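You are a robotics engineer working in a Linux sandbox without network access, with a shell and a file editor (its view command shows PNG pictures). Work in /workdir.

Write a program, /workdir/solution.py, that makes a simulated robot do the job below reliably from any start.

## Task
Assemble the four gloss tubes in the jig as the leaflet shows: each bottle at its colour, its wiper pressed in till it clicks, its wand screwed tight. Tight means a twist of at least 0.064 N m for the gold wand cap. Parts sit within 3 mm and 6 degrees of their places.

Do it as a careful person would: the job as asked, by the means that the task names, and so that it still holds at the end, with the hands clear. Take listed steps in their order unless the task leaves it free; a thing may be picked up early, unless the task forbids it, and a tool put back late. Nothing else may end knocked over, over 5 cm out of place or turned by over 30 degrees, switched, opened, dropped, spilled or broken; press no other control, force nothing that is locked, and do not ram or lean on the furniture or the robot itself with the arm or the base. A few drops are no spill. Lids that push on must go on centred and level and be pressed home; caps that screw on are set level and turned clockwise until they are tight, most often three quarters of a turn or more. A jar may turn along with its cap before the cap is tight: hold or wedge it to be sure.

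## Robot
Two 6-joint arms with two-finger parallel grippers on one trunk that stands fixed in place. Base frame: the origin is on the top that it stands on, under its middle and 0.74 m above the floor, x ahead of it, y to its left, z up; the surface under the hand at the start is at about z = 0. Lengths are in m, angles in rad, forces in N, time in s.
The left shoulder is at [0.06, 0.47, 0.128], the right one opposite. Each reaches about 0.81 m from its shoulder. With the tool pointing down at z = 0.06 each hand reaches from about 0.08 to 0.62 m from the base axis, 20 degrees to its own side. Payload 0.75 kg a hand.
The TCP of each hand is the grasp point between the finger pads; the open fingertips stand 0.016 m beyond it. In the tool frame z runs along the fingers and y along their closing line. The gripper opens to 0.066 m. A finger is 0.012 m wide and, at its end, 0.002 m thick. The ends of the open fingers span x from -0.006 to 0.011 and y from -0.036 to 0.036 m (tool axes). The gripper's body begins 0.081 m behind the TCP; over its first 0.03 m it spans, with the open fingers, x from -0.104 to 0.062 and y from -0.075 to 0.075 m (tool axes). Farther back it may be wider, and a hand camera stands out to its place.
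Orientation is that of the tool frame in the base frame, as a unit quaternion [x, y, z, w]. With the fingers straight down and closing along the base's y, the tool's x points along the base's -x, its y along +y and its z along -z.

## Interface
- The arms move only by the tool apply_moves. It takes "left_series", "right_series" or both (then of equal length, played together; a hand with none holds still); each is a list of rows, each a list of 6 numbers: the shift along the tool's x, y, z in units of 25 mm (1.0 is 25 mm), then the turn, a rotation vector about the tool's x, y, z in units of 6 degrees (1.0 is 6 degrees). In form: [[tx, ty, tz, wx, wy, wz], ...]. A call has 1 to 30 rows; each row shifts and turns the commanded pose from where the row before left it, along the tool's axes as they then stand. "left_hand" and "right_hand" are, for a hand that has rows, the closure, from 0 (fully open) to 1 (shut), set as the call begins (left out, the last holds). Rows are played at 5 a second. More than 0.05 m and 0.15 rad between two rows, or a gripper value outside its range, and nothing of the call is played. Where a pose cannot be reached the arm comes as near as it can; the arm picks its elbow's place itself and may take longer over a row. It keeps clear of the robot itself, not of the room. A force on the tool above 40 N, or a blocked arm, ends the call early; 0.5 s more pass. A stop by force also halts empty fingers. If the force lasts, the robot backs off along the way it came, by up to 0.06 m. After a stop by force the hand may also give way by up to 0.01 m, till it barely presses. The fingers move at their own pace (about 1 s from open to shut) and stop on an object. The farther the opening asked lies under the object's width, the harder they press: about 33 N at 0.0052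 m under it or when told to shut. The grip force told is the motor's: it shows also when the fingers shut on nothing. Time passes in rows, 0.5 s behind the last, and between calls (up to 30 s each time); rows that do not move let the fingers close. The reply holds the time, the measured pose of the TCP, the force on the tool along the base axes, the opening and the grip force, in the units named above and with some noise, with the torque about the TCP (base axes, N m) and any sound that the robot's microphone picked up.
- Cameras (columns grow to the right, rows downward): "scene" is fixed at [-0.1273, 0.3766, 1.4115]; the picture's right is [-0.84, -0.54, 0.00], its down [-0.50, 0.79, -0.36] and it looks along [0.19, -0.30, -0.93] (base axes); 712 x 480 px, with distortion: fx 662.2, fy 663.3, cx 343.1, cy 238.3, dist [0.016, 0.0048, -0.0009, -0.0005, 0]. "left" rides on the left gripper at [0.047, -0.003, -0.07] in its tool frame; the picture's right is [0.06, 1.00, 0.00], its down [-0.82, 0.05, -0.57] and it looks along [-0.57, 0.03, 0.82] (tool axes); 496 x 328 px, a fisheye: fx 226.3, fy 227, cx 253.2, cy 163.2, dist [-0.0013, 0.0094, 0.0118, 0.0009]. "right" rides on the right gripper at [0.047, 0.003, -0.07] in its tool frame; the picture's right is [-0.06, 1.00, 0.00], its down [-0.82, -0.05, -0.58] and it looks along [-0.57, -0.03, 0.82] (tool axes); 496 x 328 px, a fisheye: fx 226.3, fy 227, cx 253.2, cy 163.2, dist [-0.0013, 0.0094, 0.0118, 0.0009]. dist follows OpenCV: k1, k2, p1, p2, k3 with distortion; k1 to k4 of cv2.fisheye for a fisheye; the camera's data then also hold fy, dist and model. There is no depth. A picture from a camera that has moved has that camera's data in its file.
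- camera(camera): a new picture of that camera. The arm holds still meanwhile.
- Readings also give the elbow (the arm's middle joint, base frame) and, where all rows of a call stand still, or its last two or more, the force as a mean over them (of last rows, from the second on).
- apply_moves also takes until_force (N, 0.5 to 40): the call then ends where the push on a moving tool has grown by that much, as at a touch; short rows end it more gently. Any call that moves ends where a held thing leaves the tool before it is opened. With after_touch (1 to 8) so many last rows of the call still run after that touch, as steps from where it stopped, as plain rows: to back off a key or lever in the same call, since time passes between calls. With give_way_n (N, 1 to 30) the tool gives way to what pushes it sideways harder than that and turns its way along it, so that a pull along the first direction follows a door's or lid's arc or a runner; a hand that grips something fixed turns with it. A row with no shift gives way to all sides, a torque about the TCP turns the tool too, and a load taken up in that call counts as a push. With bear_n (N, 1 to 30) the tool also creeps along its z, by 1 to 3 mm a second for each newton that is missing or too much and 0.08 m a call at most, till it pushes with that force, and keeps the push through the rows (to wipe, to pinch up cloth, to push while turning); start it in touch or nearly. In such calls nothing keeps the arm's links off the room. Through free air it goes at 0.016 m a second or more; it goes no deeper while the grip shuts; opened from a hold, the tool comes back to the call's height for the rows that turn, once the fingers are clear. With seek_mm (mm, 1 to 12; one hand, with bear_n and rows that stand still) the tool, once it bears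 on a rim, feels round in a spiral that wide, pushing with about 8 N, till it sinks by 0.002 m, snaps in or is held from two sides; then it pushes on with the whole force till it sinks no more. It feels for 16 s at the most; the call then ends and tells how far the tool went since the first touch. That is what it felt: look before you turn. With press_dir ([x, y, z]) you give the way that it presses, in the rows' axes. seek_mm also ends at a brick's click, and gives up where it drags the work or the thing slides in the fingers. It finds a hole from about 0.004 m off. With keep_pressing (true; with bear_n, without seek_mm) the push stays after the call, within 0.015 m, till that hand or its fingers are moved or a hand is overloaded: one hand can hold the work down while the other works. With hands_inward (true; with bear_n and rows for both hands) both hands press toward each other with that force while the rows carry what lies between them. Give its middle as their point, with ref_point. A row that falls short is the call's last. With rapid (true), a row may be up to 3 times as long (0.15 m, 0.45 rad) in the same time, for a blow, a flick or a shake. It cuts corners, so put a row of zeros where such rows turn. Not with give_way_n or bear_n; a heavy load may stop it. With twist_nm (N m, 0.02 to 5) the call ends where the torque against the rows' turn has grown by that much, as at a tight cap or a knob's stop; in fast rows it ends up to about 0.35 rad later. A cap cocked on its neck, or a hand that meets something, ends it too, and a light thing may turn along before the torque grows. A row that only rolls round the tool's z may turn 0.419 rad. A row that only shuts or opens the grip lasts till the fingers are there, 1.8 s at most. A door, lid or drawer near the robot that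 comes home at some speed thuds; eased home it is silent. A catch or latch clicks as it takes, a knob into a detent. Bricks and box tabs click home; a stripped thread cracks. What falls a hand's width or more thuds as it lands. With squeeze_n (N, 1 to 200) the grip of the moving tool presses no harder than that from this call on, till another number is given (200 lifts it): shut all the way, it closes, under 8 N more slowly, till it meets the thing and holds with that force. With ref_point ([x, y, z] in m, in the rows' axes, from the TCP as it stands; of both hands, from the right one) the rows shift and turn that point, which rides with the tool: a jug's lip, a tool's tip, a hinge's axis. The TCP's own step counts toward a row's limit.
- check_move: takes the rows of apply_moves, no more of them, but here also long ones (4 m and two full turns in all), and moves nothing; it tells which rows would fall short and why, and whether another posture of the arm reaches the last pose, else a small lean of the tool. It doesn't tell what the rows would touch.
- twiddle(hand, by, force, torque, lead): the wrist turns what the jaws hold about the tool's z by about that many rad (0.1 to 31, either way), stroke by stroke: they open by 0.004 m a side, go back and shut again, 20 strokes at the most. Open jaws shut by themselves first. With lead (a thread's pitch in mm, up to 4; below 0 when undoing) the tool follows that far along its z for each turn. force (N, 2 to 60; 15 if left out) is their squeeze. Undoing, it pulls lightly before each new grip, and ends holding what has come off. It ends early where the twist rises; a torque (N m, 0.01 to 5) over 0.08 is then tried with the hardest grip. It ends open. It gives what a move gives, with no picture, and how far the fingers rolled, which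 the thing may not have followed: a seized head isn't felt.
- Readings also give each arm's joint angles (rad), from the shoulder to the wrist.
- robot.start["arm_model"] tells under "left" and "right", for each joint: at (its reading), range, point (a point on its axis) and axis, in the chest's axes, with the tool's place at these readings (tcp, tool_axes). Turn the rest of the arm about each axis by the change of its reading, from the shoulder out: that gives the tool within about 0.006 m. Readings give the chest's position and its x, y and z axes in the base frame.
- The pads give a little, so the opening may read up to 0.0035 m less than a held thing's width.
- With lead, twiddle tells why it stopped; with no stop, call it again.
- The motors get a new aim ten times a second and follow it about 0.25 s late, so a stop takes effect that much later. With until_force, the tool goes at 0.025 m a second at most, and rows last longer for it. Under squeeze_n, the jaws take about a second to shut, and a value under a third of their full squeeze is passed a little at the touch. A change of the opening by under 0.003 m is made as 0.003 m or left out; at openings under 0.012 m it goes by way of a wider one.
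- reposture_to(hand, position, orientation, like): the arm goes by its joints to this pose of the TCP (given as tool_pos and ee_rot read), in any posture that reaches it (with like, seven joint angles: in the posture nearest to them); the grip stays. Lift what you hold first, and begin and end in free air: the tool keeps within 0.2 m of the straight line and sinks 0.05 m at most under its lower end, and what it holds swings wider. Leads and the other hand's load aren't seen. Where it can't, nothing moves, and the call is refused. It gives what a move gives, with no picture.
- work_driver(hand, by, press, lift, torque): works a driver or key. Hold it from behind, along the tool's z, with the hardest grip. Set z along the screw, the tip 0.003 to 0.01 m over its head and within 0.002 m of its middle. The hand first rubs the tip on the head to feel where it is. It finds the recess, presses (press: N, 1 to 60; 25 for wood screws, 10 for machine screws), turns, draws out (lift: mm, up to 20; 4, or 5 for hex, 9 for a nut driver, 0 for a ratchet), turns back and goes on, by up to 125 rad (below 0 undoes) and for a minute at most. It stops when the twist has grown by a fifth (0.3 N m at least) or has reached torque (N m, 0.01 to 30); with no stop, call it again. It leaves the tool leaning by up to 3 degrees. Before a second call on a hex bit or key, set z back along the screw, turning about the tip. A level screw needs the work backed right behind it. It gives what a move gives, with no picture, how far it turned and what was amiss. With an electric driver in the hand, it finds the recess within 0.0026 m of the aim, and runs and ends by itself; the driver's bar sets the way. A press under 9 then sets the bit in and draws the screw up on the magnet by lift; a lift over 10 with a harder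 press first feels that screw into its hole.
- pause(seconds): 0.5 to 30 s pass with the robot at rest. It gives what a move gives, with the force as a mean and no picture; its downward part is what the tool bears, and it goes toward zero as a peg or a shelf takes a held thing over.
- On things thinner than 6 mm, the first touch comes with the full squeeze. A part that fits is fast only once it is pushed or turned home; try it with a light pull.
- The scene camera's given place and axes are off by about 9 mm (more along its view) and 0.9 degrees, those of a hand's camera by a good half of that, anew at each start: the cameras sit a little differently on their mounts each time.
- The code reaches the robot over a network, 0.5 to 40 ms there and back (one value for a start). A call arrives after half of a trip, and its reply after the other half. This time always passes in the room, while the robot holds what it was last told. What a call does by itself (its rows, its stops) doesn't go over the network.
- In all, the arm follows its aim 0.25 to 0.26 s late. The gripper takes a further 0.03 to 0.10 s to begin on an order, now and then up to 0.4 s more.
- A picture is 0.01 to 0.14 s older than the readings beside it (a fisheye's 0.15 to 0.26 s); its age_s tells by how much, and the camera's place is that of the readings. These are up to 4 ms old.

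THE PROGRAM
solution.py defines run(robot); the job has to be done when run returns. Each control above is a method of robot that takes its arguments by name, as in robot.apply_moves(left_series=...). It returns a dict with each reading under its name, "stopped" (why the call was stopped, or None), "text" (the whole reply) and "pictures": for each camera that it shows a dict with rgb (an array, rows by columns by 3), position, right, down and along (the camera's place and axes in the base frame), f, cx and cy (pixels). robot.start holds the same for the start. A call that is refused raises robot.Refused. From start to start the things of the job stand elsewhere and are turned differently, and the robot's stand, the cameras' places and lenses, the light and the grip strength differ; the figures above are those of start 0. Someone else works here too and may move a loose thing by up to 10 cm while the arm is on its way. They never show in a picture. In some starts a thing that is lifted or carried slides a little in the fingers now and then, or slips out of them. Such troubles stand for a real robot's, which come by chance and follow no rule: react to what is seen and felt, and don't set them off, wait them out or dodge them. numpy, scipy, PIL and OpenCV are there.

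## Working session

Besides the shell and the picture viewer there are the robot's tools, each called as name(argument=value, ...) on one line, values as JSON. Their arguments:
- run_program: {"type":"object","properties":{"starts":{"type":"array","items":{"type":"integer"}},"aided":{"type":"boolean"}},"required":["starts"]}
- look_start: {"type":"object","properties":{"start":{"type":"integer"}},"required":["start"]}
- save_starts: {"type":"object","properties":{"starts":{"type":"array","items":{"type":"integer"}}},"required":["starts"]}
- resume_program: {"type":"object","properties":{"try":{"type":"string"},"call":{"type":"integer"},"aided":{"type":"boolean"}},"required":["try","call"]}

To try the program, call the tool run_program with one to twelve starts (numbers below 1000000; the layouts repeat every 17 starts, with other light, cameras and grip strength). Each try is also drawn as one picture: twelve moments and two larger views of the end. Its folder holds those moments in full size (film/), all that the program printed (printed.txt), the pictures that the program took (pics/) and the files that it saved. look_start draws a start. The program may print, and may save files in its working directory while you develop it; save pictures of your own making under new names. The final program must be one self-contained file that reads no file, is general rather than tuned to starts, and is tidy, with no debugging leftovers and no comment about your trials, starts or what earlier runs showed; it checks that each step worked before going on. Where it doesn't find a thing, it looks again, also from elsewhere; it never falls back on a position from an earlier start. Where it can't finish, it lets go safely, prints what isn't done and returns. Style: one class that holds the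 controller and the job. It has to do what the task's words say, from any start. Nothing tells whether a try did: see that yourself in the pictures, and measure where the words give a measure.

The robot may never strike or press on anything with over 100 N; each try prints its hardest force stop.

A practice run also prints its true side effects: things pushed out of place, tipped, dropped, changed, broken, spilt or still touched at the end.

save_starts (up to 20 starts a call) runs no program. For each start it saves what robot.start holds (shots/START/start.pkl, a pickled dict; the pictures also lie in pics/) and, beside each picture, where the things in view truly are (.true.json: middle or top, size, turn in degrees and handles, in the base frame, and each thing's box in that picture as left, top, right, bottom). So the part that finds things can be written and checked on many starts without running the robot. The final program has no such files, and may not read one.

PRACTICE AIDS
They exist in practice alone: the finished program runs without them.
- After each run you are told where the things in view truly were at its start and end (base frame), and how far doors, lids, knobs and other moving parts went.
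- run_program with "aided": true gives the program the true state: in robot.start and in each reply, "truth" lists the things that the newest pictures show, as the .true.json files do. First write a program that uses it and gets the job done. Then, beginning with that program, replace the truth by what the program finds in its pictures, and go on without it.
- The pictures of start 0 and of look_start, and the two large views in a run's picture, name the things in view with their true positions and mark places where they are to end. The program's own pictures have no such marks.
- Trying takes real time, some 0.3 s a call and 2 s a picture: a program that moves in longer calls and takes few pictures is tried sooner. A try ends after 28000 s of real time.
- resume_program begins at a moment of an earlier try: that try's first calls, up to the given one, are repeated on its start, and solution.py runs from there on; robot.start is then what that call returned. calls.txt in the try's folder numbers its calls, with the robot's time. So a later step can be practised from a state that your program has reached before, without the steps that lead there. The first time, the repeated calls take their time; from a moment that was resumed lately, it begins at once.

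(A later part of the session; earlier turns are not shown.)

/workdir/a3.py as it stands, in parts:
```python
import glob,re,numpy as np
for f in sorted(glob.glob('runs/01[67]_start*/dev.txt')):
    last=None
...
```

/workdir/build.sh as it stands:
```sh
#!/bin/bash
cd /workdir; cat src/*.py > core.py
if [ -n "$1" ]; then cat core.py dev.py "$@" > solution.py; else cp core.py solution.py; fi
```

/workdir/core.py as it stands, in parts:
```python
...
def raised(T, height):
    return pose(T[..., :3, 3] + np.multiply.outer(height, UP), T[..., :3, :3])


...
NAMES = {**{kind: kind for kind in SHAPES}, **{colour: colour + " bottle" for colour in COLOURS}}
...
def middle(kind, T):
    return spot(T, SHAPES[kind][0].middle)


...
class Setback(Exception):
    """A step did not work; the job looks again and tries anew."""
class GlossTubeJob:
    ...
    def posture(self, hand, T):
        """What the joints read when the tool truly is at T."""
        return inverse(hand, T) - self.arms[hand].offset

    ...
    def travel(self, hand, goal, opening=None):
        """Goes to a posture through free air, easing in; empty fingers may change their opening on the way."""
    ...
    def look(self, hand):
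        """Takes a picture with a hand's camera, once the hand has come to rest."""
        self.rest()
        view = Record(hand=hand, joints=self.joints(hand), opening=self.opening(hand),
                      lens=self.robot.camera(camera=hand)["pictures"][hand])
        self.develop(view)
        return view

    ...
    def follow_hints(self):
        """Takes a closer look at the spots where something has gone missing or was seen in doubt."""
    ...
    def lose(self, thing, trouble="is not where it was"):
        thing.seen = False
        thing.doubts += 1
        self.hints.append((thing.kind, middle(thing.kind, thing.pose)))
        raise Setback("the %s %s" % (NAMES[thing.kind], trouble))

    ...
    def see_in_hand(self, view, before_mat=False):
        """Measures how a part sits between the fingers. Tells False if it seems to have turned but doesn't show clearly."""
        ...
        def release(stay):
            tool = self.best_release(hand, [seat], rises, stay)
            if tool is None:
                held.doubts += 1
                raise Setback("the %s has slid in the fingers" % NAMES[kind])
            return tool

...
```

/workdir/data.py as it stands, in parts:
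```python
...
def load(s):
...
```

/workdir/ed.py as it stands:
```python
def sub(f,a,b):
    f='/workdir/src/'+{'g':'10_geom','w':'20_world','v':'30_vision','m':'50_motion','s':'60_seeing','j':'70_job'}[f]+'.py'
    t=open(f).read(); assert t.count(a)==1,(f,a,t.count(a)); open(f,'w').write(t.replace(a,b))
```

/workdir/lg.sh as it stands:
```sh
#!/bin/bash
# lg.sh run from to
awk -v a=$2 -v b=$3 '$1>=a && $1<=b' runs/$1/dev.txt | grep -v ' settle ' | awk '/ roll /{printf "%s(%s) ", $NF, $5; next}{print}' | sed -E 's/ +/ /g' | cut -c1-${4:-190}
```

```bash
cd /workdir; ./lg.sh 017_start46 90 130 220; cat > a8.py <<'E'
import glob,pickle,numpy as np
np.set_printoptions(precision=0,suppress=True,linewidth=200)
for d in sorted(glob.glob('runs/01[3-7]_start*')):
    try: log=pickle.load(open(d+'/log.pkl','rb'))
    except Exception: continue
    last={}; s=''; grasp=-1
    for i,(n,kw,r,_) in enumerate(log):
        if n=='apply_moves' and (kw.get('left_hand')==1 or kw.get('right_hand')==1): grasp=i
        for t in r.get('truth') or []:
            k=t['name']; p=np.array(t['centre'])*1e3
            if k in last:
                j,q=last[k]; part=any(w in k for w in ('gloss','wiper','wand')) and not any(w in k for w in ('jig','rack','board','leaflet'))
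                if np.linalg.norm(p-q)>15 and (not part or grasp<j): s+=' [%d-%d %s %s->%s]'%(j,i,k[:22],q,p)
            last[k]=(i,p)
    if s: print(d[5:],s[:600])
E
timeout 550 python a8.py
```

```text
 94 139 42 calibrate left off [-16.2 -2.7 2.6 24.3 26.8 37. ] mount [1.4 0.6 5.3] right off [ 5.4 -1.6 5.5 2. -14.5 -26.3] mount [-6.2 -2.2 10.5] jig err [-1.9 1.1 0. ] tilt 0/0 yaw 0.4 sh 0.97/151 last 0.91/177 n75
 94 139 126 take_stock missing [] hints [] sh 0.89/742 last 0.49/608 n382
 94 139 126 advance purple
 94 139 126 fetch purple
 94 139 127 take purple@[316. 296. 37.] left a14 h55 o44 lean14 side0 c0.6
 97 172 129 see_again purple True err [-4.7 2. -0.5] tilt 0/0 yaw 0.6 sh 0.60/116 last 0.24/110 n27
 100 176 130 see_again purple True err [-4.2 1.9 -0.9] tilt 0/0 yaw 0.4 sh 0.59/115 last 0.32/106 n27
 103 180 130 push True [ 0.5 1.1 -1.5] F [1.5 1. 3.5]
 107 183 130 fingers 0 -> 23.3 
 108 185 130 # stopped in row 5 (left hand): the held thing left the tool; the commanded pose is now the measured one ['stopped in row 5 (left hand): the held thing left the tool; the commanded pose is now the measured o
 108 185 130 !! take the purple bottle is not where it was shares 
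 108 185 130 !! fetch the purple bottle is not where it was shares 
 108 185 130 !! advance the purple bottle is not where it was shares 
 108 185 130 recover
 108 185 130 advance purple
 120 197 133 take_stock missing [] hints [] sh 0.60/344 last 0.26/361 n6
 120 197 133 fetch purple
 120 197 134 take purple@[316. 296. 37.] left a14 h55 o34 lean14 side0 c0.8
 123 203 135 see_again purple True err [-4.1 1.7 -0.6] tilt 0/0 yaw 0.8 sh 0.61/117 last 0.28/110 n27
 124 206 136 fingers 44 -> 44.0 
 128 209 137 see_again purple True err [-3.8 1.4 -0.9] tilt 0/0 yaw 0.7 sh 0.61/114 last 0.33/106 n27
 130 212 137 push True [0.5 0.1 0.6] F [ 0.1 -2.3 3. ]
013_start12  [0-0 neck wiper [ 278. -201.   14.]->[ 236. -258.   14.]] [0-0 gold wand cap [ 274. -116.   11.]->[ 356. -314.   11.]] [0-0 neck wiper [ 236. -258.   14.]->[ 180. -279.    6.]] [0-0 gold wand cap [ 356. -314.   11.]->[ 352. -379.   10.]] [0-0 neck wiper [ 180. -279.    6.]->[ 264. -338.   14.]] [0-0 gold wand cap [ 352. -379.   10.]->[ 182. -161.   10.]] [0-1 neck wiper [ 264. -338.   14.]->[ 278. -201.   14.]] [0-1 gold wand cap [ 182. -161.   10.]->[ 274. -116.   11.]] [1-1 neck wiper [ 278. -201.   14.]->[ 236. -258.   14.]] [1-1 gold wand cap [ 274. -116.   11.]->[ 356. -314.   11.]] [1-1
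013_start13  [0-0 neck wiper [  41. -155.    6.]->[ 123. -278.    6.]] [0-0 gold wand cap [ 308. -265.   10.]->[281. -26.  10.]] [0-0 neck wiper [ 123. -278.    6.]->[  80. -325.    6.]] [0-0 gold wand cap [281. -26.  10.]->[ 288. -409.   11.]] [0-0 neck wiper [  80. -325.    6.]->[ 143. -330.    6.]] [0-0 gold wand cap [ 288. -409.   11.]->[ 193. -119.   11.]] [0-1 neck wiper [ 143. -330.    6.]->[  41. -155.    6.]] [0-1 gold wand cap [ 193. -119.   11.]->[ 308. -265.   10.]] [1-1 neck wiper [  41. -155.    6.]->[ 123. -278.    6.]] [1-1 gold wand cap [ 308. -265.   10.]->[281. -26.  10.]] [1-1 neck wip
013_start5  [0-0 neck wiper [ 133. -107.    6.]->[ 105. -231.    6.]] [0-0 gold wand cap [ 372. -242.   11.]->[294.  96.  11.]] [0-0 neck wiper [ 105. -231.    6.]->[ 108. -276.    6.]] [0-0 gold wand cap [294.  96.  11.]->[ 100. -198.   11.]] [0-0 neck wiper [ 108. -276.    6.]->[ 165. -301.   14.]] [0-0 gold wand cap [ 100. -198.   11.]->[368. -93.  11.]] [0-1 neck wiper [ 165. -301.   14.]->[ 133. -107.    6.]] [0-1 gold wand cap [368. -93.  11.]->[ 372. -242.   11.]] [1-1 neck wiper [ 133. -107.    6.]->[ 105. -231.    6.]] [1-1 gold wand cap [ 372. -242.   11.]->[294.  96.  11.]] [1-1 neck wiper [ 1
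014_start1  [0-0 neck wiper [187. -89.   6.]->[ 158. -194.    6.]] [0-0 gold wand cap [ 374. -282.   11.]->[350. -35.  11.]] [0-0 neck wiper [ 158. -194.    6.]->[ 199. -238.    6.]] [0-0 gold wand cap [350. -35.  11.]->[ 407. -265.   11.]] [0-0 neck wiper [ 199. -238.    6.]->[ 212. -334.    6.]] [0-0 gold wand cap [ 407. -265.   11.]->[ 377. -154.   10.]] [0-1 neck wiper [ 212. -334.    6.]->[187. -89.   6.]] [0-1 gold wand cap [ 377. -154.   10.]->[ 374. -282.   11.]] [1-1 neck wiper [187. -89.   6.]->[ 158. -194.    6.]] [1-1 gold wand cap [ 374. -282.   11.]->[350. -35.  11.]] [1-1 neck wiper [ 158.
014_start10  [0-0 neck wiper [ 235. -181.    6.]->[ 191. -357.    6.]] [0-0 gold wand cap [ 341. -142.   11.]->[ 445. -219.   10.]] [0-0 neck wiper [ 191. -357.    6.]->[ 210. -225.    6.]] [0-0 gold wand cap [ 445. -219.   10.]->[ 463. -304.   11.]] [0-0 neck wiper [ 210. -225.    6.]->[ 205. -320.    6.]] [0-0 gold wand cap [ 463. -304.   11.]->[ 427. -111.   10.]] [0-1 neck wiper [ 205. -320.    6.]->[ 235. -181.    6.]] [0-1 gold wand cap [ 427. -111.   10.]->[ 341. -142.   11.]] [1-1 neck wiper [ 235. -181.    6.]->[ 191. -357.    6.]] [1-1 gold wand cap [ 341. -142.   11.]->[ 445. -219.   10.]] [1-1
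014_start14  [0-0 gold wand cap [ 322. -155.   10.]->[ 381. -209.   11.]] [0-0 gold wand cap [ 381. -209.   11.]->[306.   3.  10.]] [0-0 neck wiper [ 190. -184.   14.]->[ 130. -330.    6.]] [0-0 gold wand cap [306.   3.  10.]->[ 249. -134.   18.]] [0-0 black air hose [ 393. -295.    4.]->[ 478. -295.    4.]] [0-1 gold wand cap [ 249. -134.   18.]->[ 322. -155.   10.]] [1-1 gold wand cap [ 322. -155.   10.]->[ 381. -209.   11.]] [0-1 neck wiper [ 130. -330.    6.]->[ 190. -184.   14.]] [1-1 gold wand cap [ 381. -209.   11.]->[306.   3.  10.]] [1-1 neck wiper [ 190. -184.   14.]->[ 130. -330.    6.]] [1-1 g
014_start16  [0-0 neck wiper [ 260. -145.   14.]->[ 123. -289.    6.]] [0-0 gold wand cap [ 228. -115.   15.]->[270. -70.  10.]] [0-0 neck wiper [ 123. -289.    6.]->[ 182. -215.    6.]] [0-0 gold wand cap [270. -70.  10.]->[360.  74.  10.]] [0-0 neck wiper [ 182. -215.    6.]->[ 167. -274.    6.]] [0-0 gold wand cap [360.  74.  10.]->[ 297. -320.   19.]] [0-1 neck wiper [ 167. -274.    6.]->[ 260. -145.   14.]] [0-1 gold wand cap [ 297. -320.   19.]->[ 228. -115.   15.]] [1-1 neck wiper [ 260. -145.   14.]->[ 123. -289.    6.]] [1-1 gold wand cap [ 228. -115.   15.]->[270. -70.  10.]] [1-1 neck wiper [ 1
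014_start2  [0-0 neck wiper [  83. -139.    6.]->[ 146. -232.    6.]] [0-0 gold wand cap [ 307. -344.   11.]->[ 370. -164.   10.]] [0-0 neck wiper [ 146. -232.    6.]->[ 115. -279.    6.]] [0-0 gold wand cap [ 370. -164.   10.]->[ 223. -359.   10.]] [0-0 neck wiper [ 115. -279.    6.]->[ 187. -205.    6.]] [0-0 gold wand cap [ 223. -359.   10.]->[124. -81.  10.]] [0-1 neck wiper [ 187. -205.    6.]->[  83. -139.    6.]] [0-1 gold wand cap [124. -81.  10.]->[ 307. -344.   11.]] [1-1 neck wiper [  83. -139.    6.]->[ 146. -232.    6.]] [1-1 gold wand cap [ 307. -344.   11.]->[ 370. -164.   10.]] [1-1 neck 
014_start4  [0-0 neck wiper [160. -66.   6.]->[ 237. -200.   14.]] [0-0 gold wand cap [283. -95.  11.]->[ 307. -365.   10.]] [0-0 neck wiper [ 237. -200.   14.]->[ 151. -314.    6.]] [0-0 gold wand cap [ 307. -365.   10.]->[ 371. -161.   11.]] [0-0 neck wiper [ 151. -314.    6.]->[ 154. -234.    6.]] [0-0 gold wand cap [ 371. -161.   11.]->[ 380. -336.   11.]] [0-1 neck wiper [ 154. -234.    6.]->[160. -66.   6.]] [0-1 gold wand cap [ 380. -336.   11.]->[283. -95.  11.]] [1-1 neck wiper [160. -66.   6.]->[ 237. -200.   14.]] [1-1 gold wand cap [283. -95.  11.]->[ 307. -365.   10.]] [1-1 neck wiper [ 237.
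014_start6  [0-0 neck wiper [ 199. -134.    6.]->[ 253. -172.   14.]] [0-0 gold wand cap [ 357. -347.   10.]->[268. -69.  10.]] [0-0 neck wiper [ 253. -172.   14.]->[ 234. -253.   14.]] [0-0 gold wand cap [268. -69.  10.]->[355. 110.  11.]] [0-0 neck wiper [ 234. -253.   14.]->[ 250. -289.   14.]] [0-0 gold wand cap [355. 110.  11.]->[ 284. -123.   19.]] [0-1 neck wiper [ 250. -289.   14.]->[ 199. -134.    6.]] [0-1 gold wand cap [ 284. -123.   19.]->[ 357. -347.   10.]] [1-1 neck wiper [ 199. -134.    6.]->[ 253. -172.   14.]] [1-1 gold wand cap [ 357. -347.   10.]->[268. -69.  10.]] [1-1 neck wiper [ 2
014_start7  [0-0 neck wiper [ 140. -130.    6.]->[ 281. -204.   14.]] [0-0 gold wand cap [ 421. -313.   11.]->[ 330. -386.   11.]] [0-0 neck wiper [ 281. -204.   14.]->[ 165. -381.    6.]] [0-0 gold wand cap [ 330. -386.   11.]->[ 415. -349.   11.]] [0-0 neck wiper [ 165. -381.    6.]->[ 215. -284.    6.]] [0-0 gold wand cap [ 415. -349.   11.]->[378. -40.  11.]] [0-1 neck wiper [ 215. -284.    6.]->[ 140. -130.    6.]] [0-1 gold wand cap [378. -40.  11.]->[ 421. -313.   11.]] [1-1 neck wiper [ 140. -130.    6.]->[ 281. -204.   14.]] [1-1 gold wand cap [ 421. -313.   11.]->[ 330. -386.   11.]] [1-1 neck 
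014_start8  [0-0 neck wiper [153. -50.   6.]->[ 124. -318.    6.]] [0-0 gold wand cap [ 405. -131.   11.]->[ 319. -313.   11.]] [0-0 neck wiper [ 124. -318.    6.]->[ 154. -242.    6.]] [0-0 gold wand cap [ 319. -313.   11.]->[379. 115.  10.]] [0-0 neck wiper [ 154. -242.    6.]->[ 216. -276.    6.]] [0-0 gold wand cap [379. 115.  10.]->[418. -53.  10.]] [0-1 neck wiper [ 216. -276.    6.]->[153. -50.   6.]] [0-1 gold wand cap [418. -53.  10.]->[ 405. -131.   11.]] [1-1 neck wiper [153. -50.   6.]->[ 124. -318.    6.]] [1-1 gold wand cap [ 405. -131.   11.]->[ 319. -313.   11.]] [1-1 neck wiper [ 124. -3
014_start9  [0-0 neck wiper [ 182. -149.   14.]->[  87. -291.    6.]] [0-0 gold wand cap [ 163. -257.   19.]->[ 284. -312.   11.]] [0-0 neck wiper [  87. -291.    6.]->[ 119. -333.    6.]] [0-0 gold wand cap [ 284. -312.   11.]->[ 294. -100.   11.]] [0-0 neck wiper [ 119. -333.    6.]->[  19. -282.    6.]] [0-0 gold wand cap [ 294. -100.   11.]->[ 317. -194.   11.]] [0-0 blue air hose [428. 440.   4.]->[343. 440.   4.]] [0-1 neck wiper [  19. -282.    6.]->[ 182. -149.   14.]] [0-1 gold wand cap [ 317. -194.   11.]->[ 163. -257.   19.]] [1-1 neck wiper [ 182. -149.   14.]->[  87. -291.    6.]] [1-1 gold 
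015_start0  [0-0 neck wiper [ 232. -130.    6.]->[ 213. -211.    6.]] [0-0 gold wand cap [453.  38.  11.]->[ 254. -407.   11.]] [0-0 neck wiper [ 213. -211.    6.]->[ 130. -359.    6.]] [0-0 gold wand cap [ 254. -407.   11.]->[ 438. -170.   11.]] [0-0 neck wiper [ 130. -359.    6.]->[ 254. -297.    6.]] [0-0 gold wand cap [ 438. -170.   11.]->[ 448. -388.   11.]] [0-1 neck wiper [ 254. -297.    6.]->[ 232. -130.    6.]] [0-1 gold wand cap [ 448. -388.   11.]->[453.  38.  11.]] [1-1 neck wiper [ 232. -130.    6.]->[ 213. -211.    6.]] [1-1 gold wand cap [453.  38.  11.]->[ 254. -407.   11.]] [1-1 neck wip
015_start11  [0-0 neck wiper [ 70. -51.   6.]->[ 153. -172.   14.]] [0-0 gold wand cap [111. 175.  10.]->[ 340. -247.   11.]] [0-0 neck wiper [ 153. -172.   14.]->[  68. -185.    6.]] [0-0 gold wand cap [ 340. -247.   11.]->[  87. -110.   10.]] [0-0 neck wiper [  68. -185.    6.]->[  64. -294.    6.]] [0-0 gold wand cap [  87. -110.   10.]->[ 214. -352.   10.]] [0-1 neck wiper [  64. -294.    6.]->[ 70. -51.   6.]] [0-1 gold wand cap [ 214. -352.   10.]->[111. 175.  10.]] [1-1 neck wiper [ 70. -51.   6.]->[ 153. -172.   14.]] [1-1 gold wand cap [111. 175.  10.]->[ 340. -247.   11.]] [1-1 neck wiper [ 153.
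015_start12  [0-0 neck wiper [ 278. -201.   14.]->[ 236. -258.   14.]] [0-0 gold wand cap [ 274. -116.   11.]->[ 356. -314.   11.]] [0-0 neck wiper [ 236. -258.   14.]->[ 180. -279.    6.]] [0-0 gold wand cap [ 356. -314.   11.]->[ 352. -379.   10.]] [0-0 neck wiper [ 180. -279.    6.]->[ 264. -338.   14.]] [0-0 gold wand cap [ 352. -379.   10.]->[ 182. -161.   10.]] [0-1 neck wiper [ 264. -338.   14.]->[ 278. -201.   14.]] [0-1 gold wand cap [ 182. -161.   10.]->[ 274. -116.   11.]] [1-1 neck wiper [ 278. -201.   14.]->[ 236. -258.   14.]] [1-1 gold wand cap [ 274. -116.   11.]->[ 356. -314.   11.]] [1-1
015_start15  [0-0 neck wiper [ 146. -174.    6.]->[ 208. -205.   14.]] [0-0 gold wand cap [304.  50.  10.]->[ 248. -164.   18.]] [0-0 neck wiper [ 208. -205.   14.]->[ 111. -216.    6.]] [0-0 gold wand cap [ 248. -164.   18.]->[ 232. -352.   11.]] [0-0 neck wiper [ 111. -216.    6.]->[  85. -349.    6.]] [0-0 gold wand cap [ 232. -352.   11.]->[ 311. -336.   11.]] [0-1 neck wiper [  85. -349.    6.]->[ 146. -174.    6.]] [0-1 gold wand cap [ 311. -336.   11.]->[304.  50.  10.]] [1-1 neck wiper [ 146. -174.    6.]->[ 208. -205.   14.]] [1-1 gold wand cap [304.  50.  10.]->[ 248. -164.   18.]] [1-1 neck wip
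015_start16  [0-0 neck wiper [ 260. -145.   14.]->[ 123. -289.    6.]] [0-0 gold wand cap [ 228. -115.   15.]->[270. -70.  10.]] [0-0 neck wiper [ 123. -289.    6.]->[ 182. -215.    6.]] [0-0 gold wand cap [270. -70.  10.]->[360.  74.  10.]] [0-0 neck wiper [ 182. -215.    6.]->[ 167. -274.    6.]] [0-0 gold wand cap [360.  74.  10.]->[ 297. -320.   19.]] [0-1 neck wiper [ 167. -274.    6.]->[ 260. -145.   14.]] [0-1 gold wand cap [ 297. -320.   19.]->[ 228. -115.   15.]] [1-1 neck wiper [ 260. -145.   14.]->[ 123. -289.    6.]] [1-1 gold wand cap [ 228. -115.   15.]->[270. -70.  10.]] [1-1 neck wiper [ 1
015_start3  [0-0 neck wiper [164. -44.   6.]->[ 146. -172.    6.]] [0-0 gold wand cap [404.  89.  12.]->[ 363. -292.   12.]] [0-0 neck wiper [ 146. -172.    6.]->[ 152. -281.    6.]] [0-0 gold wand cap [ 363. -292.   12.]->[ 366. -360.   11.]] [0-0 neck wiper [ 152. -281.    6.]->[ 253. -276.   14.]] [0-0 gold wand cap [ 366. -360.   11.]->[ 349. -131.   56.]] [0-1 neck wiper [ 253. -276.   14.]->[164. -44.   6.]] [0-1 gold wand cap [ 349. -131.   56.]->[404.  89.  12.]] [1-1 neck wiper [164. -44.   6.]->[ 146. -172.    6.]] [1-1 gold wand cap [404.  89.  12.]->[ 363. -292.   12.]] [1-1 neck wiper [ 146.
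015_start4  [0-0 neck wiper [160. -66.   6.]->[ 237. -200.   14.]] [0-0 gold wand cap [283. -95.  11.]->[ 307. -365.   10.]] [0-0 neck wiper [ 237. -200.   14.]->[ 151. -314.    6.]] [0-0 gold wand cap [ 307. -365.   10.]->[ 371. -161.   11.]] [0-0 neck wiper [ 151. -314.    6.]->[ 154. -234.    6.]] [0-0 gold wand cap [ 371. -161.   11.]->[ 380. -336.   11.]] [0-1 neck wiper [ 154. -234.    6.]->[160. -66.   6.]] [0-1 gold wand cap [ 380. -336.   11.]->[283. -95.  11.]] [1-1 neck wiper [160. -66.   6.]->[ 237. -200.   14.]] [1-1 gold wand cap [283. -95.  11.]->[ 307. -365.   10.]] [1-1 neck wiper [ 237.
015_start5  [0-0 neck wiper [ 133. -107.    6.]->[ 105. -231.    6.]] [0-0 gold wand cap [ 372. -242.   11.]->[294.  96.  11.]] [0-0 neck wiper [ 105. -231.    6.]->[ 108. -276.    6.]] [0-0 gold wand cap [294.  96.  11.]->[ 100. -198.   11.]] [0-0 neck wiper [ 108. -276.    6.]->[ 165. -301.   14.]] [0-0 gold wand cap [ 100. -198.   11.]->[368. -93.  11.]] [0-1 neck wiper [ 165. -301.   14.]->[ 133. -107.    6.]] [0-1 gold wand cap [368. -93.  11.]->[ 372. -242.   11.]] [1-1 neck wiper [ 133. -107.    6.]->[ 105. -231.    6.]] [1-1 gold wand cap [ 372. -242.   11.]->[294.  96.  11.]] [1-1 neck wiper [ 1
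015_start8  [0-0 neck wiper [153. -50.   6.]->[ 124. -318.    6.]] [0-0 gold wand cap [ 405. -131.   11.]->[ 319. -313.   11.]] [0-0 neck wiper [ 124. -318.    6.]->[ 154. -242.    6.]] [0-0 gold wand cap [ 319. -313.   11.]->[379. 115.  10.]] [0-0 neck wiper [ 154. -242.    6.]->[ 216. -276.    6.]] [0-0 gold wand cap [379. 115.  10.]->[418. -53.  10.]] [0-1 neck wiper [ 216. -276.    6.]->[153. -50.   6.]] [0-1 gold wand cap [418. -53.  10.]->[ 405. -131.   11.]] [1-1 neck wiper [153. -50.   6.]->[ 124. -318.    6.]] [1-1 gold wand cap [ 405. -131.   11.]->[ 319. -313.   11.]] [1-1 neck wiper [ 124. -3
015_start9  [0-0 neck wiper [ 182. -149.   14.]->[  87. -291.    6.]] [0-0 gold wand cap [ 163. -257.   19.]->[ 284. -312.   11.]] [0-0 neck wiper [  87. -291.    6.]->[ 119. -333.    6.]] [0-0 gold wand cap [ 284. -312.   11.]->[ 294. -100.   11.]] [0-0 neck wiper [ 119. -333.    6.]->[  19. -282.    6.]] [0-0 gold wand cap [ 294. -100.   11.]->[ 317. -194.   11.]] [0-0 blue air hose [428. 440.   4.]->[343. 440.   4.]] [0-1 neck wiper [  19. -282.    6.]->[ 182. -149.   14.]] [0-1 gold wand cap [ 317. -194.   11.]->[ 163. -257.   19.]] [1-1 neck wiper [ 182. -149.   14.]->[  87. -291.    6.]] [1-1 gold 
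016_start34  [0-0 neck wiper [ 232. -130.    6.]->[ 213. -211.    6.]] [0-0 gold wand cap [453.  38.  11.]->[ 254. -407.   11.]] [0-0 neck wiper [ 213. -211.    6.]->[ 130. -359.    6.]] [0-0 gold wand cap [ 254. -407.   11.]->[ 438. -170.   11.]] [0-0 neck wiper [ 130. -359.    6.]->[ 254. -297.    6.]] [0-0 gold wand cap [ 438. -170.   11.]->[ 448. -388.   11.]] [0-1 neck wiper [ 254. -297.    6.]->[ 232. -130.    6.]] [0-1 gold wand cap [ 448. -388.   11.]->[453.  38.  11.]] [1-1 neck wiper [ 232. -130.    6.]->[ 213. -211.    6.]] [1-1 gold wand cap [453.  38.  11.]->[ 254. -407.   11.]] [1-1 neck wip
016_start35  [0-0 neck wiper [187. -89.   6.]->[ 158. -194.    6.]] [0-0 gold wand cap [ 374. -282.   11.]->[350. -35.  11.]] [0-0 neck wiper [ 158. -194.    6.]->[ 199. -238.    6.]] [0-0 gold wand cap [350. -35.  11.]->[ 407. -266.   11.]] [0-0 neck wiper [ 199. -238.    6.]->[ 212. -334.    6.]] [0-0 gold wand cap [ 407. -266.   11.]->[ 377. -154.   10.]] [0-1 neck wiper [ 212. -334.    6.]->[187. -89.   6.]] [0-1 gold wand cap [ 377. -154.   10.]->[ 374. -282.   11.]] [1-1 neck wiper [187. -89.   6.]->[ 158. -194.    6.]] [1-1 gold wand cap [ 374. -282.   11.]->[350. -35.  11.]] [1-1 neck wiper [ 158.
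016_start36  [0-0 neck wiper [  83. -139.    6.]->[ 146. -232.    6.]] [0-0 gold wand cap [ 307. -344.   11.]->[ 370. -164.   10.]] [0-0 neck wiper [ 146. -232.    6.]->[ 115. -279.    6.]] [0-0 gold wand cap [ 370. -164.   10.]->[ 223. -359.   10.]] [0-0 neck wiper [ 115. -279.    6.]->[ 187. -205.    6.]] [0-0 gold wand cap [ 223. -359.   10.]->[124. -81.  10.]] [0-1 neck wiper [ 187. -205.    6.]->[  83. -139.    6.]] [0-1 gold wand cap [124. -81.  10.]->[ 307. -344.   11.]] [1-1 neck wiper [  83. -139.    6.]->[ 146. -232.    6.]] [1-1 gold wand cap [ 307. -344.   11.]->[ 370. -164.   10.]] [1-1 neck 
016_start37  [0-0 neck wiper [164. -44.   6.]->[ 146. -172.    6.]] [0-0 gold wand cap [404.  89.  12.]->[ 363. -292.   12.]] [0-0 neck wiper [ 146. -172.    6.]->[ 152. -281.    6.]] [0-0 gold wand cap [ 363. -292.   12.]->[ 366. -360.   11.]] [0-0 neck wiper [ 152. -281.    6.]->[ 253. -276.   14.]] [0-0 gold wand cap [ 366. -360.   11.]->[ 349. -131.   56.]] [0-1 neck wiper [ 253. -276.   14.]->[164. -44.   6.]] [0-1 gold wand cap [ 349. -131.   56.]->[404.  89.  12.]] [1-1 neck wiper [164. -44.   6.]->[ 146. -172.    6.]] [1-1 gold wand cap [404.  89.  12.]->[ 363. -292.   12.]] [1-1 neck wiper [ 146.
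016_start38  [0-0 neck wiper [160. -66.   6.]->[ 237. -200.   14.]] [0-0 gold wand cap [283. -95.  11.]->[ 307. -365.   10.]] [0-0 neck wiper [ 237. -200.   14.]->[ 152. -314.    6.]] [0-0 gold wand cap [ 307. -365.   10.]->[ 371. -161.   11.]] [0-0 neck wiper [ 152. -314.    6.]->[ 154. -234.    6.]] [0-0 gold wand cap [ 371. -161.   11.]->[ 380. -336.   11.]] [0-1 neck wiper [ 154. -234.    6.]->[160. -66.   6.]] [0-1 gold wand cap [ 380. -336.   11.]->[283. -95.  11.]] [1-1 neck wiper [160. -66.   6.]->[ 237. -200.   14.]] [1-1 gold wand cap [283. -95.  11.]->[ 307. -365.   10.]] [1-1 neck wiper [ 237.
016_start39  [0-0 neck wiper [ 133. -107.    6.]->[ 105. -231.    6.]] [0-0 gold wand cap [ 372. -242.   11.]->[294.  96.  11.]] [0-0 neck wiper [ 105. -231.    6.]->[ 108. -276.    6.]] [0-0 gold wand cap [294.  96.  11.]->[  99. -198.   11.]] [0-0 neck wiper [ 108. -276.    6.]->[ 165. -301.   14.]] [0-0 gold wand cap [  99. -198.   11.]->[368. -93.  11.]] [0-0 black air hose [ 393. -345.    4.]->[ 478. -345.    4.]] [0-1 neck wiper [ 165. -301.   14.]->[ 133. -107.    6.]] [0-1 gold wand cap [368. -93.  11.]->[ 372. -242.   11.]] [1-1 neck wiper [ 133. -107.    6.]->[ 105. -231.    6.]] [1-1 gold wand 
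016_start40  [0-0 neck wiper [ 199. -134.    6.]->[ 253. -172.   14.]] [0-0 gold wand cap [ 357. -347.   10.]->[268. -69.  10.]] [0-0 neck wiper [ 253. -172.   14.]->[ 234. -253.   14.]] [0-0 gold wand cap [268. -69.  10.]->[355. 110.  11.]] [0-0 neck wiper [ 234. -253.   14.]->[ 250. -289.   14.]] [0-0 gold wand cap [355. 110.  11.]->[ 284. -123.   19.]] [0-1 neck wiper [ 250. -289.   14.]->[ 199. -134.    6.]] [0-1 gold wand cap [ 284. -123.   19.]->[ 357. -347.   10.]] [1-1 neck wiper [ 199. -134.    6.]->[ 253. -172.   14.]] [1-1 gold wand cap [ 357. -347.   10.]->[268. -69.  10.]] [1-1 neck wiper [ 2
016_start41  [0-0 neck wiper [ 140. -130.    6.]->[ 281. -204.   14.]] [0-0 gold wand cap [ 421. -313.   11.]->[ 330. -386.   11.]] [0-0 neck wiper [ 281. -204.   14.]->[ 165. -381.    6.]] [0-0 gold wand cap [ 330. -386.   11.]->[ 415. -349.   11.]] [0-0 neck wiper [ 165. -381.    6.]->[ 215. -284.    6.]] [0-0 gold wand cap [ 415. -349.   11.]->[378. -40.  11.]] [0-1 neck wiper [ 215. -284.    6.]->[ 140. -130.    6.]] [0-1 gold wand cap [378. -40.  11.]->[ 421. -313.   11.]] [1-1 neck wiper [ 140. -130.    6.]->[ 281. -204.   14.]] [1-1 gold wand cap [ 421. -313.   11.]->[ 330. -386.   11.]] [1-1 neck 
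016_start42  [0-0 neck wiper [153. -50.   6.]->[ 123. -318.    6.]] [0-0 gold wand cap [ 405. -131.   11.]->[ 319. -313.   11.]] [0-0 neck wiper [ 123. -318.    6.]->[ 154. -242.    6.]] [0-0 gold wand cap [ 319. -313.   11.]->[379. 114.  10.]] [0-0 neck wiper [ 154. -242.    6.]->[ 215. -276.    6.]] [0-0 gold wand cap [379. 114.  10.]->[418. -54.  10.]] [0-1 neck wiper [ 215. -276.    6.]->[153. -50.   6.]] [0-1 gold wand cap [418. -54.  10.]->[ 405. -131.   11.]] [1-1 neck wiper [153. -50.   6.]->[ 123. -318.    6.]] [1-1 gold wand cap [ 405. -131.   11.]->[ 319. -313.   11.]] [1-1 neck wiper [ 123. -3
016_start43  [0-0 neck wiper [ 182. -149.   14.]->[  87. -291.    6.]] [0-0 gold wand cap [ 163. -257.   19.]->[ 284. -312.   11.]] [0-0 neck wiper [  87. -291.    6.]->[ 119. -333.    6.]] [0-0 gold wand cap [ 284. -312.   11.]->[ 294. -100.   11.]] [0-0 neck wiper [ 119. -333.    6.]->[  19. -282.    6.]] [0-0 gold wand cap [ 294. -100.   11.]->[ 317. -194.   11.]] [0-0 blue air hose [428. 440.   4.]->[343. 440.   4.]] [0-1 neck wiper [  19. -282.    6.]->[ 182. -149.   14.]] [0-1 gold wand cap [ 317. -194.   11.]->[ 163. -257.   19.]] [1-1 neck wiper [ 182. -149.   14.]->[  87. -291.    6.]] [1-1 gold 
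017_start44  [0-0 neck wiper [ 235. -181.    6.]->[ 191. -357.    6.]] [0-0 gold wand cap [ 341. -142.   11.]->[ 445. -219.   10.]] [0-0 neck wiper [ 191. -357.    6.]->[ 210. -225.    6.]] [0-0 gold wand cap [ 445. -219.   10.]->[ 463. -304.   11.]] [0-0 neck wiper [ 210. -225.    6.]->[ 205. -320.    6.]] [0-0 gold wand cap [ 463. -304.   11.]->[ 427. -111.   10.]] [0-1 neck wiper [ 205. -320.    6.]->[ 235. -181.    6.]] [0-1 gold wand cap [ 427. -111.   10.]->[ 341. -142.   11.]] [1-1 neck wiper [ 235. -181.    6.]->[ 191. -357.    6.]] [1-1 gold wand cap [ 341. -142.   11.]->[ 445. -219.   10.]] [1-1
017_start45  [0-0 neck wiper [ 70. -51.   6.]->[ 153. -172.   14.]] [0-0 gold wand cap [111. 175.  10.]->[ 340. -247.   11.]] [0-0 neck wiper [ 153. -172.   14.]->[  68. -185.    6.]] [0-0 gold wand cap [ 340. -247.   11.]->[  87. -110.   10.]] [0-0 neck wiper [  68. -185.    6.]->[  64. -294.    6.]] [0-0 gold wand cap [  87. -110.   10.]->[ 214. -352.   10.]] [0-1 neck wiper [  64. -294.    6.]->[ 70. -51.   6.]] [0-1 gold wand cap [ 214. -352.   10.]->[111. 175.  10.]] [1-1 neck wiper [ 70. -51.   6.]->[ 153. -172.   14.]] [1-1 gold wand cap [111. 175.  10.]->[ 340. -247.   11.]] [1-1 neck wiper [ 153.
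017_start46  [0-0 neck wiper [ 278. -201.   14.]->[ 236. -258.   14.]] [0-0 gold wand cap [ 274. -116.   11.]->[ 356. -315.   11.]] [0-0 neck wiper [ 236. -258.   14.]->[ 180. -279.    6.]] [0-0 gold wand cap [ 356. -315.   11.]->[ 352. -379.   10.]] [0-0 neck wiper [ 180. -279.    6.]->[ 264. -338.   14.]] [0-0 gold wand cap [ 352. -379.   10.]->[ 182. -161.   10.]] [0-1 neck wiper [ 264. -338.   14.]->[ 278. -201.   14.]] [0-1 gold wand cap [ 182. -161.   10.]->[ 274. -116.   11.]] [1-1 neck wiper [ 278. -201.   14.]->[ 236. -258.   14.]] [1-1 gold wand cap [ 274. -116.   11.]->[ 356. -315.   11.]] [1-1
017_start47  [0-0 neck wiper [  41. -155.    6.]->[ 123. -278.    6.]] [0-0 gold wand cap [ 308. -265.   10.]->[281. -26.  10.]] [0-0 neck wiper [ 123. -278.    6.]->[  80. -325.    6.]] [0-0 gold wand cap [281. -26.  10.]->[ 288. -409.   11.]] [0-0 neck wiper [  80. -325.    6.]->[ 143. -330.    6.]] [0-0 gold wand cap [ 288. -409.   11.]->[ 193. -119.   11.]] [0-0 blue hose plug [415. 502.   7.]->[371. 502.   7.]] [0-0 blue hose plug [371. 502.   7.]->[456. 502.   7.]] [0-1 neck wiper [ 143. -330.    6.]->[  41. -155.    6.]] [0-1 gold wand cap [ 193. -119.   11.]->[ 308. -265.   10.]] [1-1 neck wiper [
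017_start48  [0-0 gold wand cap [ 323. -155.   10.]->[ 381. -209.   11.]] [0-0 neck wiper [  29. -239.    6.]->[ 190. -184.   14.]] [0-0 gold wand cap [ 381. -209.   11.]->[306.   3.  10.]] [0-0 gold wand cap [306.   3.  10.]->[ 249. -134.   18.]] [0-0 black air hose [ 393. -295.    4.]->[ 478. -295.    4.]] [0-1 gold wand cap [ 249. -134.   18.]->[ 323. -155.   10.]] [0-1 neck wiper [ 190. -184.   14.]->[  29. -239.    6.]] [1-1 gold wand cap [ 323. -155.   10.]->[ 381. -209.   11.]] [1-1 neck wiper [  29. -239.    6.]->[ 190. -184.   14.]] [1-1 gold wand cap [ 381. -209.   11.]->[306.   3.  10.]] [1-1 g
017_start49  [0-0 neck wiper [ 146. -174.    6.]->[ 208. -205.   14.]] [0-0 gold wand cap [304.  50.  10.]->[ 248. -164.   18.]] [0-0 neck wiper [ 208. -205.   14.]->[ 111. -216.    6.]] [0-0 gold wand cap [ 248. -164.   18.]->[ 232. -352.   11.]] [0-0 neck wiper [ 111. -216.    6.]->[  85. -349.    6.]] [0-0 gold wand cap [ 232. -352.   11.]->[ 311. -336.   11.]] [0-1 neck wiper [  85. -349.    6.]->[ 146. -174.    6.]] [0-1 gold wand cap [ 311. -336.   11.]->[304.  50.  10.]] [1-1 neck wiper [ 146. -174.    6.]->[ 208. -205.   14.]] [1-1 gold wand cap [304.  50.  10.]->[ 248. -164.   18.]] [1-1 neck wip
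017_start50  [0-0 neck wiper [ 260. -145.   14.]->[ 123. -289.    6.]] [0-0 gold wand cap [ 228. -115.   15.]->[270. -70.  10.]] [0-0 neck wiper [ 123. -289.    6.]->[ 182. -215.    6.]] [0-0 gold wand cap [270. -70.  10.]->[360.  74.  10.]] [0-0 neck wiper [ 182. -215.    6.]->[ 167. -274.    6.]] [0-0 gold wand cap [360.  74.  10.]->[ 297. -320.   19.]] [0-1 neck wiper [ 167. -274.    6.]->[ 260. -145.   14.]] [0-1 gold wand cap [ 297. -320.   19.]->[ 228. -115.   15.]] [1-1 neck wiper [ 260. -145.   14.]->[ 123. -289.    6.]] [1-1 gold wand cap [ 228. -115.   15.]->[270. -70.  10.]] [1-1 neck wiper [ 1
017_start52  [0-0 neck wiper [187. -89.   6.]->[ 158. -194.    6.]] [0-0 gold wand cap [ 374. -282.   11.]->[350. -35.  11.]] [0-0 neck wiper [ 158. -194.    6.]->[ 199. -238.    6.]] [0-0 gold wand cap [350. -35.  11.]->[ 407. -265.   11.]] [0-0 neck wiper [ 199. -238.    6.]->[ 212. -334.    6.]] [0-0 gold wand cap [ 407. -265.   11.]->[ 377. -154.   10.]] [0-1 neck wiper [ 212. -334.    6.]->[187. -89.   6.]] [0-1 gold wand cap [ 377. -154.   10.]->[ 374. -282.   11.]] [1-1 neck wiper [187. -89.   6.]->[ 158. -194.    6.]] [1-1 gold wand cap [ 374. -282.   11.]->[350. -35.  11.]] [1-1 neck wiper [ 158.
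017_start54  [0-0 neck wiper [164. -44.   6.]->[ 146. -172.    6.]] [0-0 gold wand cap [404.  89.  12.]->[ 363. -292.   12.]] [0-0 neck wiper [ 146. -172.    6.]->[ 152. -281.    6.]] [0-0 gold wand cap [ 363. -292.   12.]->[ 366. -360.   11.]] [0-0 neck wiper [ 152. -281.    6.]->[ 253. -276.   14.]] [0-0 gold wand cap [ 366. -360.   11.]->[ 349. -131.   56.]] [0-1 neck wiper [ 253. -276.   14.]->[164. -44.   6.]] [0-1 gold wand cap [ 349. -131.   56.]->[404.  89.  12.]] [1-1 neck wiper [164. -44.   6.]->[ 146. -172.    6.]] [1-1 gold wand cap [404.  89.  12.]->[ 363. -292.   12.]] [1-1 neck wiper [ 146.
017_start59  [0-0 neck wiper [153. -50.   6.]->[ 124. -318.    6.]] [0-0 gold wand cap [ 405. -131.   11.]->[ 319. -313.   11.]] [0-0 neck wiper [ 124. -318.    6.]->[ 154. -242.    6.]] [0-0 gold wand cap [ 319. -313.   11.]->[379. 115.  10.]] [0-0 neck wiper [ 154. -242.    6.]->[ 216. -276.    6.]] [0-0 gold wand cap [379. 115.  10.]->[418. -53.  10.]] [0-1 neck wiper [ 216. -276.    6.]->[153. -50.   6.]] [0-1 gold wand cap [418. -53.  10.]->[ 405. -131.   11.]] [1-1 neck wiper [153. -50.   6.]->[ 124. -318.    6.]] [1-1 gold wand cap [ 405. -131.   11.]->[ 319. -313.   11.]] [1-1 neck wiper [ 124. -3
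```

```bash
cd /workdir
python - <<'E'
import pickle
log=pickle.load(open('/workdir/runs/017_start46/log.pkl','rb')); t=log[0][2]['truth'][0]; print({k:(v if not isinstance(v,(list,dict)) else '..') for k,v in t.items()})
E
```

```text
{'name': 'capping jig', 'centre': '..', 'size': '..', 'yaw': -90.0, 'tilt': 0, 'foot_top_z': '..'}
```

```bash
cd /workdir; cat > a8.py <<'E'
import glob,pickle,numpy as np
np.set_printoptions(precision=0,suppress=True,linewidth=200)
for d in sorted(glob.glob('runs/01[3-7]_start*')):
    try: log=pickle.load(open(d+'/log.pkl','rb'))
    except Exception: continue
    seen={}; s=''; first=None
    for i,(n,kw,r,_) in enumerate(log):
        if n=='apply_moves' and (kw.get('left_hand')==1 or kw.get('right_hand')==1) and first is None: first=i
        for t in r.get('truth') or []:
            k=t['name']; p=np.array(t['centre'])*1e3
            fur=any(w in k for w in ('jig','rack','board','leaflet'))
            if 'hose' in k or (not fur and first is not None): continue
            L=seen.setdefault(k,[])
            if all(np.linalg.norm(p-q)>15 for q in L):
                L.append(p)
                if len(L)>(4 if k in('neck wiper','gold wand cap') else 1): s+=' [%d %s %s->%s]'%(i,k[:22],L[0],p)
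    if s: print(d[5:],s[:200])
E
timeout 550 python a8.py | head -30
```

```text
(no output)
```

```bash
cd /workdir; grep -H "see_again [a-z]* False" runs/01[3-7]_start*/dev.txt | sed -E 's/ +/ /g; s/runs\///; s/\/dev.txt//' | grep -v "start48\|015_\|014_start[49]" | cut -c1-130 | head -20; grep -H "held thing left" runs/01[3467]_start*/dev.txt | cut -c1-60 | head
```

```text
013_start12: 160 248 115 see_again red False err [-4.7 0.5 -0.6] tilt 0/0 yaw -0.3 sh 0.40/118 last 0.40/118 n9
013_start12: 421 612 160 see_again wand False err [-0.7 1. 0. ] tilt 90/90 sh 0.00/0 last 0.00/0 n1
013_start13: 156 256 116 see_again red False err [-1.4 -1.1 -0.5] tilt 0/0 yaw 0.6 sh 0.41/134 last 0.15/134 n9
013_start5: 285 428 139 see_again wiper False err [-1.9 -0. 0.3] tilt 0/0 sh 0.00/0 last 0.00/0 n1
014_start16: 260 350 111 see_again wiper False err [ 6.8 -1.9 0.3] tilt 0/0 sh 0.00/0 last 0.00/0 n1
014_start2: 290 376 114 see_again wiper False err [3.1 1.6 0.3] tilt 0/0 sh 0.00/0 last 0.00/0 n1
014_start7: 248 321 107 see_again wiper False err [52.6 81. 0.3] tilt 0/0 sh 0.00/61 last 0.00/63 n9
016_start34: 283 380 122 see_again wiper False err [0.8 0.3 1. ] tilt 80/80 sh 0.03/7 last 0.00/0 n108
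016_start35: 408 512 164 see_again wiper False err [-1.7 59.9 4.4] tilt 24/0 sh 0.38/48 last 0.32/48 n9
016_start36: 449 593 166 see_again wand False err [4.3 2.9 0. ] tilt 90/90 sh 0.00/0 last 0.00/0 n1
016_start37: 976 1309 301 see_again wand False err [146.8 447. -56. ] tilt 90/0 sh 0.41/115 last 0.36/114 n9
016_start37: 994 1336 309 see_again wand False err [275.8 406.3 -56. ] tilt 90/0 sh 0.27/142 last 0.27/141 n9
016_start42: 226 304 100 see_again wiper False err [-16.7 72. 0.3] tilt 0/0 sh 0.00/59 last 0.00/62 n9
017_start44: 480 702 267 see_again purple False err [ 8.8 2. -1.1] tilt 90/180 yaw -27.9 sh 0.27/127 last 0.18/97 n9
017_start45: 197 305 157 see_again wand False err [172.4 5.5 -0.6] tilt 89/90 sh 0.07/113 last 0.07/113 n1
017_start45: 531 785 316 see_again wand False err [172.4 5.5 -0.6] tilt 89/90 sh 0.03/139 last 0.03/134 n9
017_start46: 431 618 302 see_again wiper False err [-43.8 29.6 1. ] tilt 80/80 sh 0.30/22 last 0.13/55 n108
017_start49: 607 933 441 see_again wand False err [-29. -23.9 -25.3] tilt 88/0 sh 0.30/139 last 0.10/139 n9
017_start54: 463 716 444 see_again wiper False err [-51.1 48.1 0.3] tilt 180/180 sh 0.00/80 last 0.00/79 n9
runs/014_start4/dev.txt: 663 1000  320        # stopped in r
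runs/014_start4/dev.txt: 664 1001  320        # stopped in r
runs/014_start8/dev.txt: 497  618  163        # stopped in r
runs/017_start46/dev.txt: 108  185  130        # stopped in 
```

```bash
cd /workdir; cat > e_3.py <<'E'
from ed import sub
sub('j','''            self.see_in_hand(self.look(hand), before_mat=True)
        self.travel(hand, self.posture(hand, raised(release(0.1), rises[-1])))
''','''            if not self.see_in_hand(self.look(hand), before_mat=True):
                held.doubts += 1
                raise Setback("the %s doesn't show clearly in the fingers" % NAMES[kind])
        self.travel(hand, self.posture(hand, raised(release(0.1), rises[-1])))
''')
sub('j','''        held.pose, held.doubts = T, 0
        self.things.append(held)
        if not steady:
            self.lose(held)
''','''        held.pose = T
        self.things.append(held)
        if held.doubts or not steady:  # see how it has come to rest
            held.seen = False
            self.hints.append((held.kind, middle(held.kind, T)))
            self.follow_hints()
        held.doubts = 0
''')
E
python e_3.py; ./build.sh; awk 'length>120{n++} END{print n}' core.py; awk 'length>130{print FILENAME": "FNR": "length}' src/*.py; python -m pyflakes core.py 2>&1 | head
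```

```text
65
src/20_world.py: 193: 132
src/30_vision.py: 206: 134
src/30_vision.py: 240: 131
src/60_seeing.py: 53: 135
src/60_seeing.py: 83: 132
src/60_seeing.py: 113: 134
src/60_seeing.py: 127: 132
src/60_seeing.py: 157: 132
src/60_seeing.py: 229: 131
src/70_job.py: 26: 136
src/70_job.py: 269: 145
src/70_job.py: 282: 135
src/70_job.py: 346: 151
src/70_job.py: 367: 136
python3.13: No module named pyflakes
```

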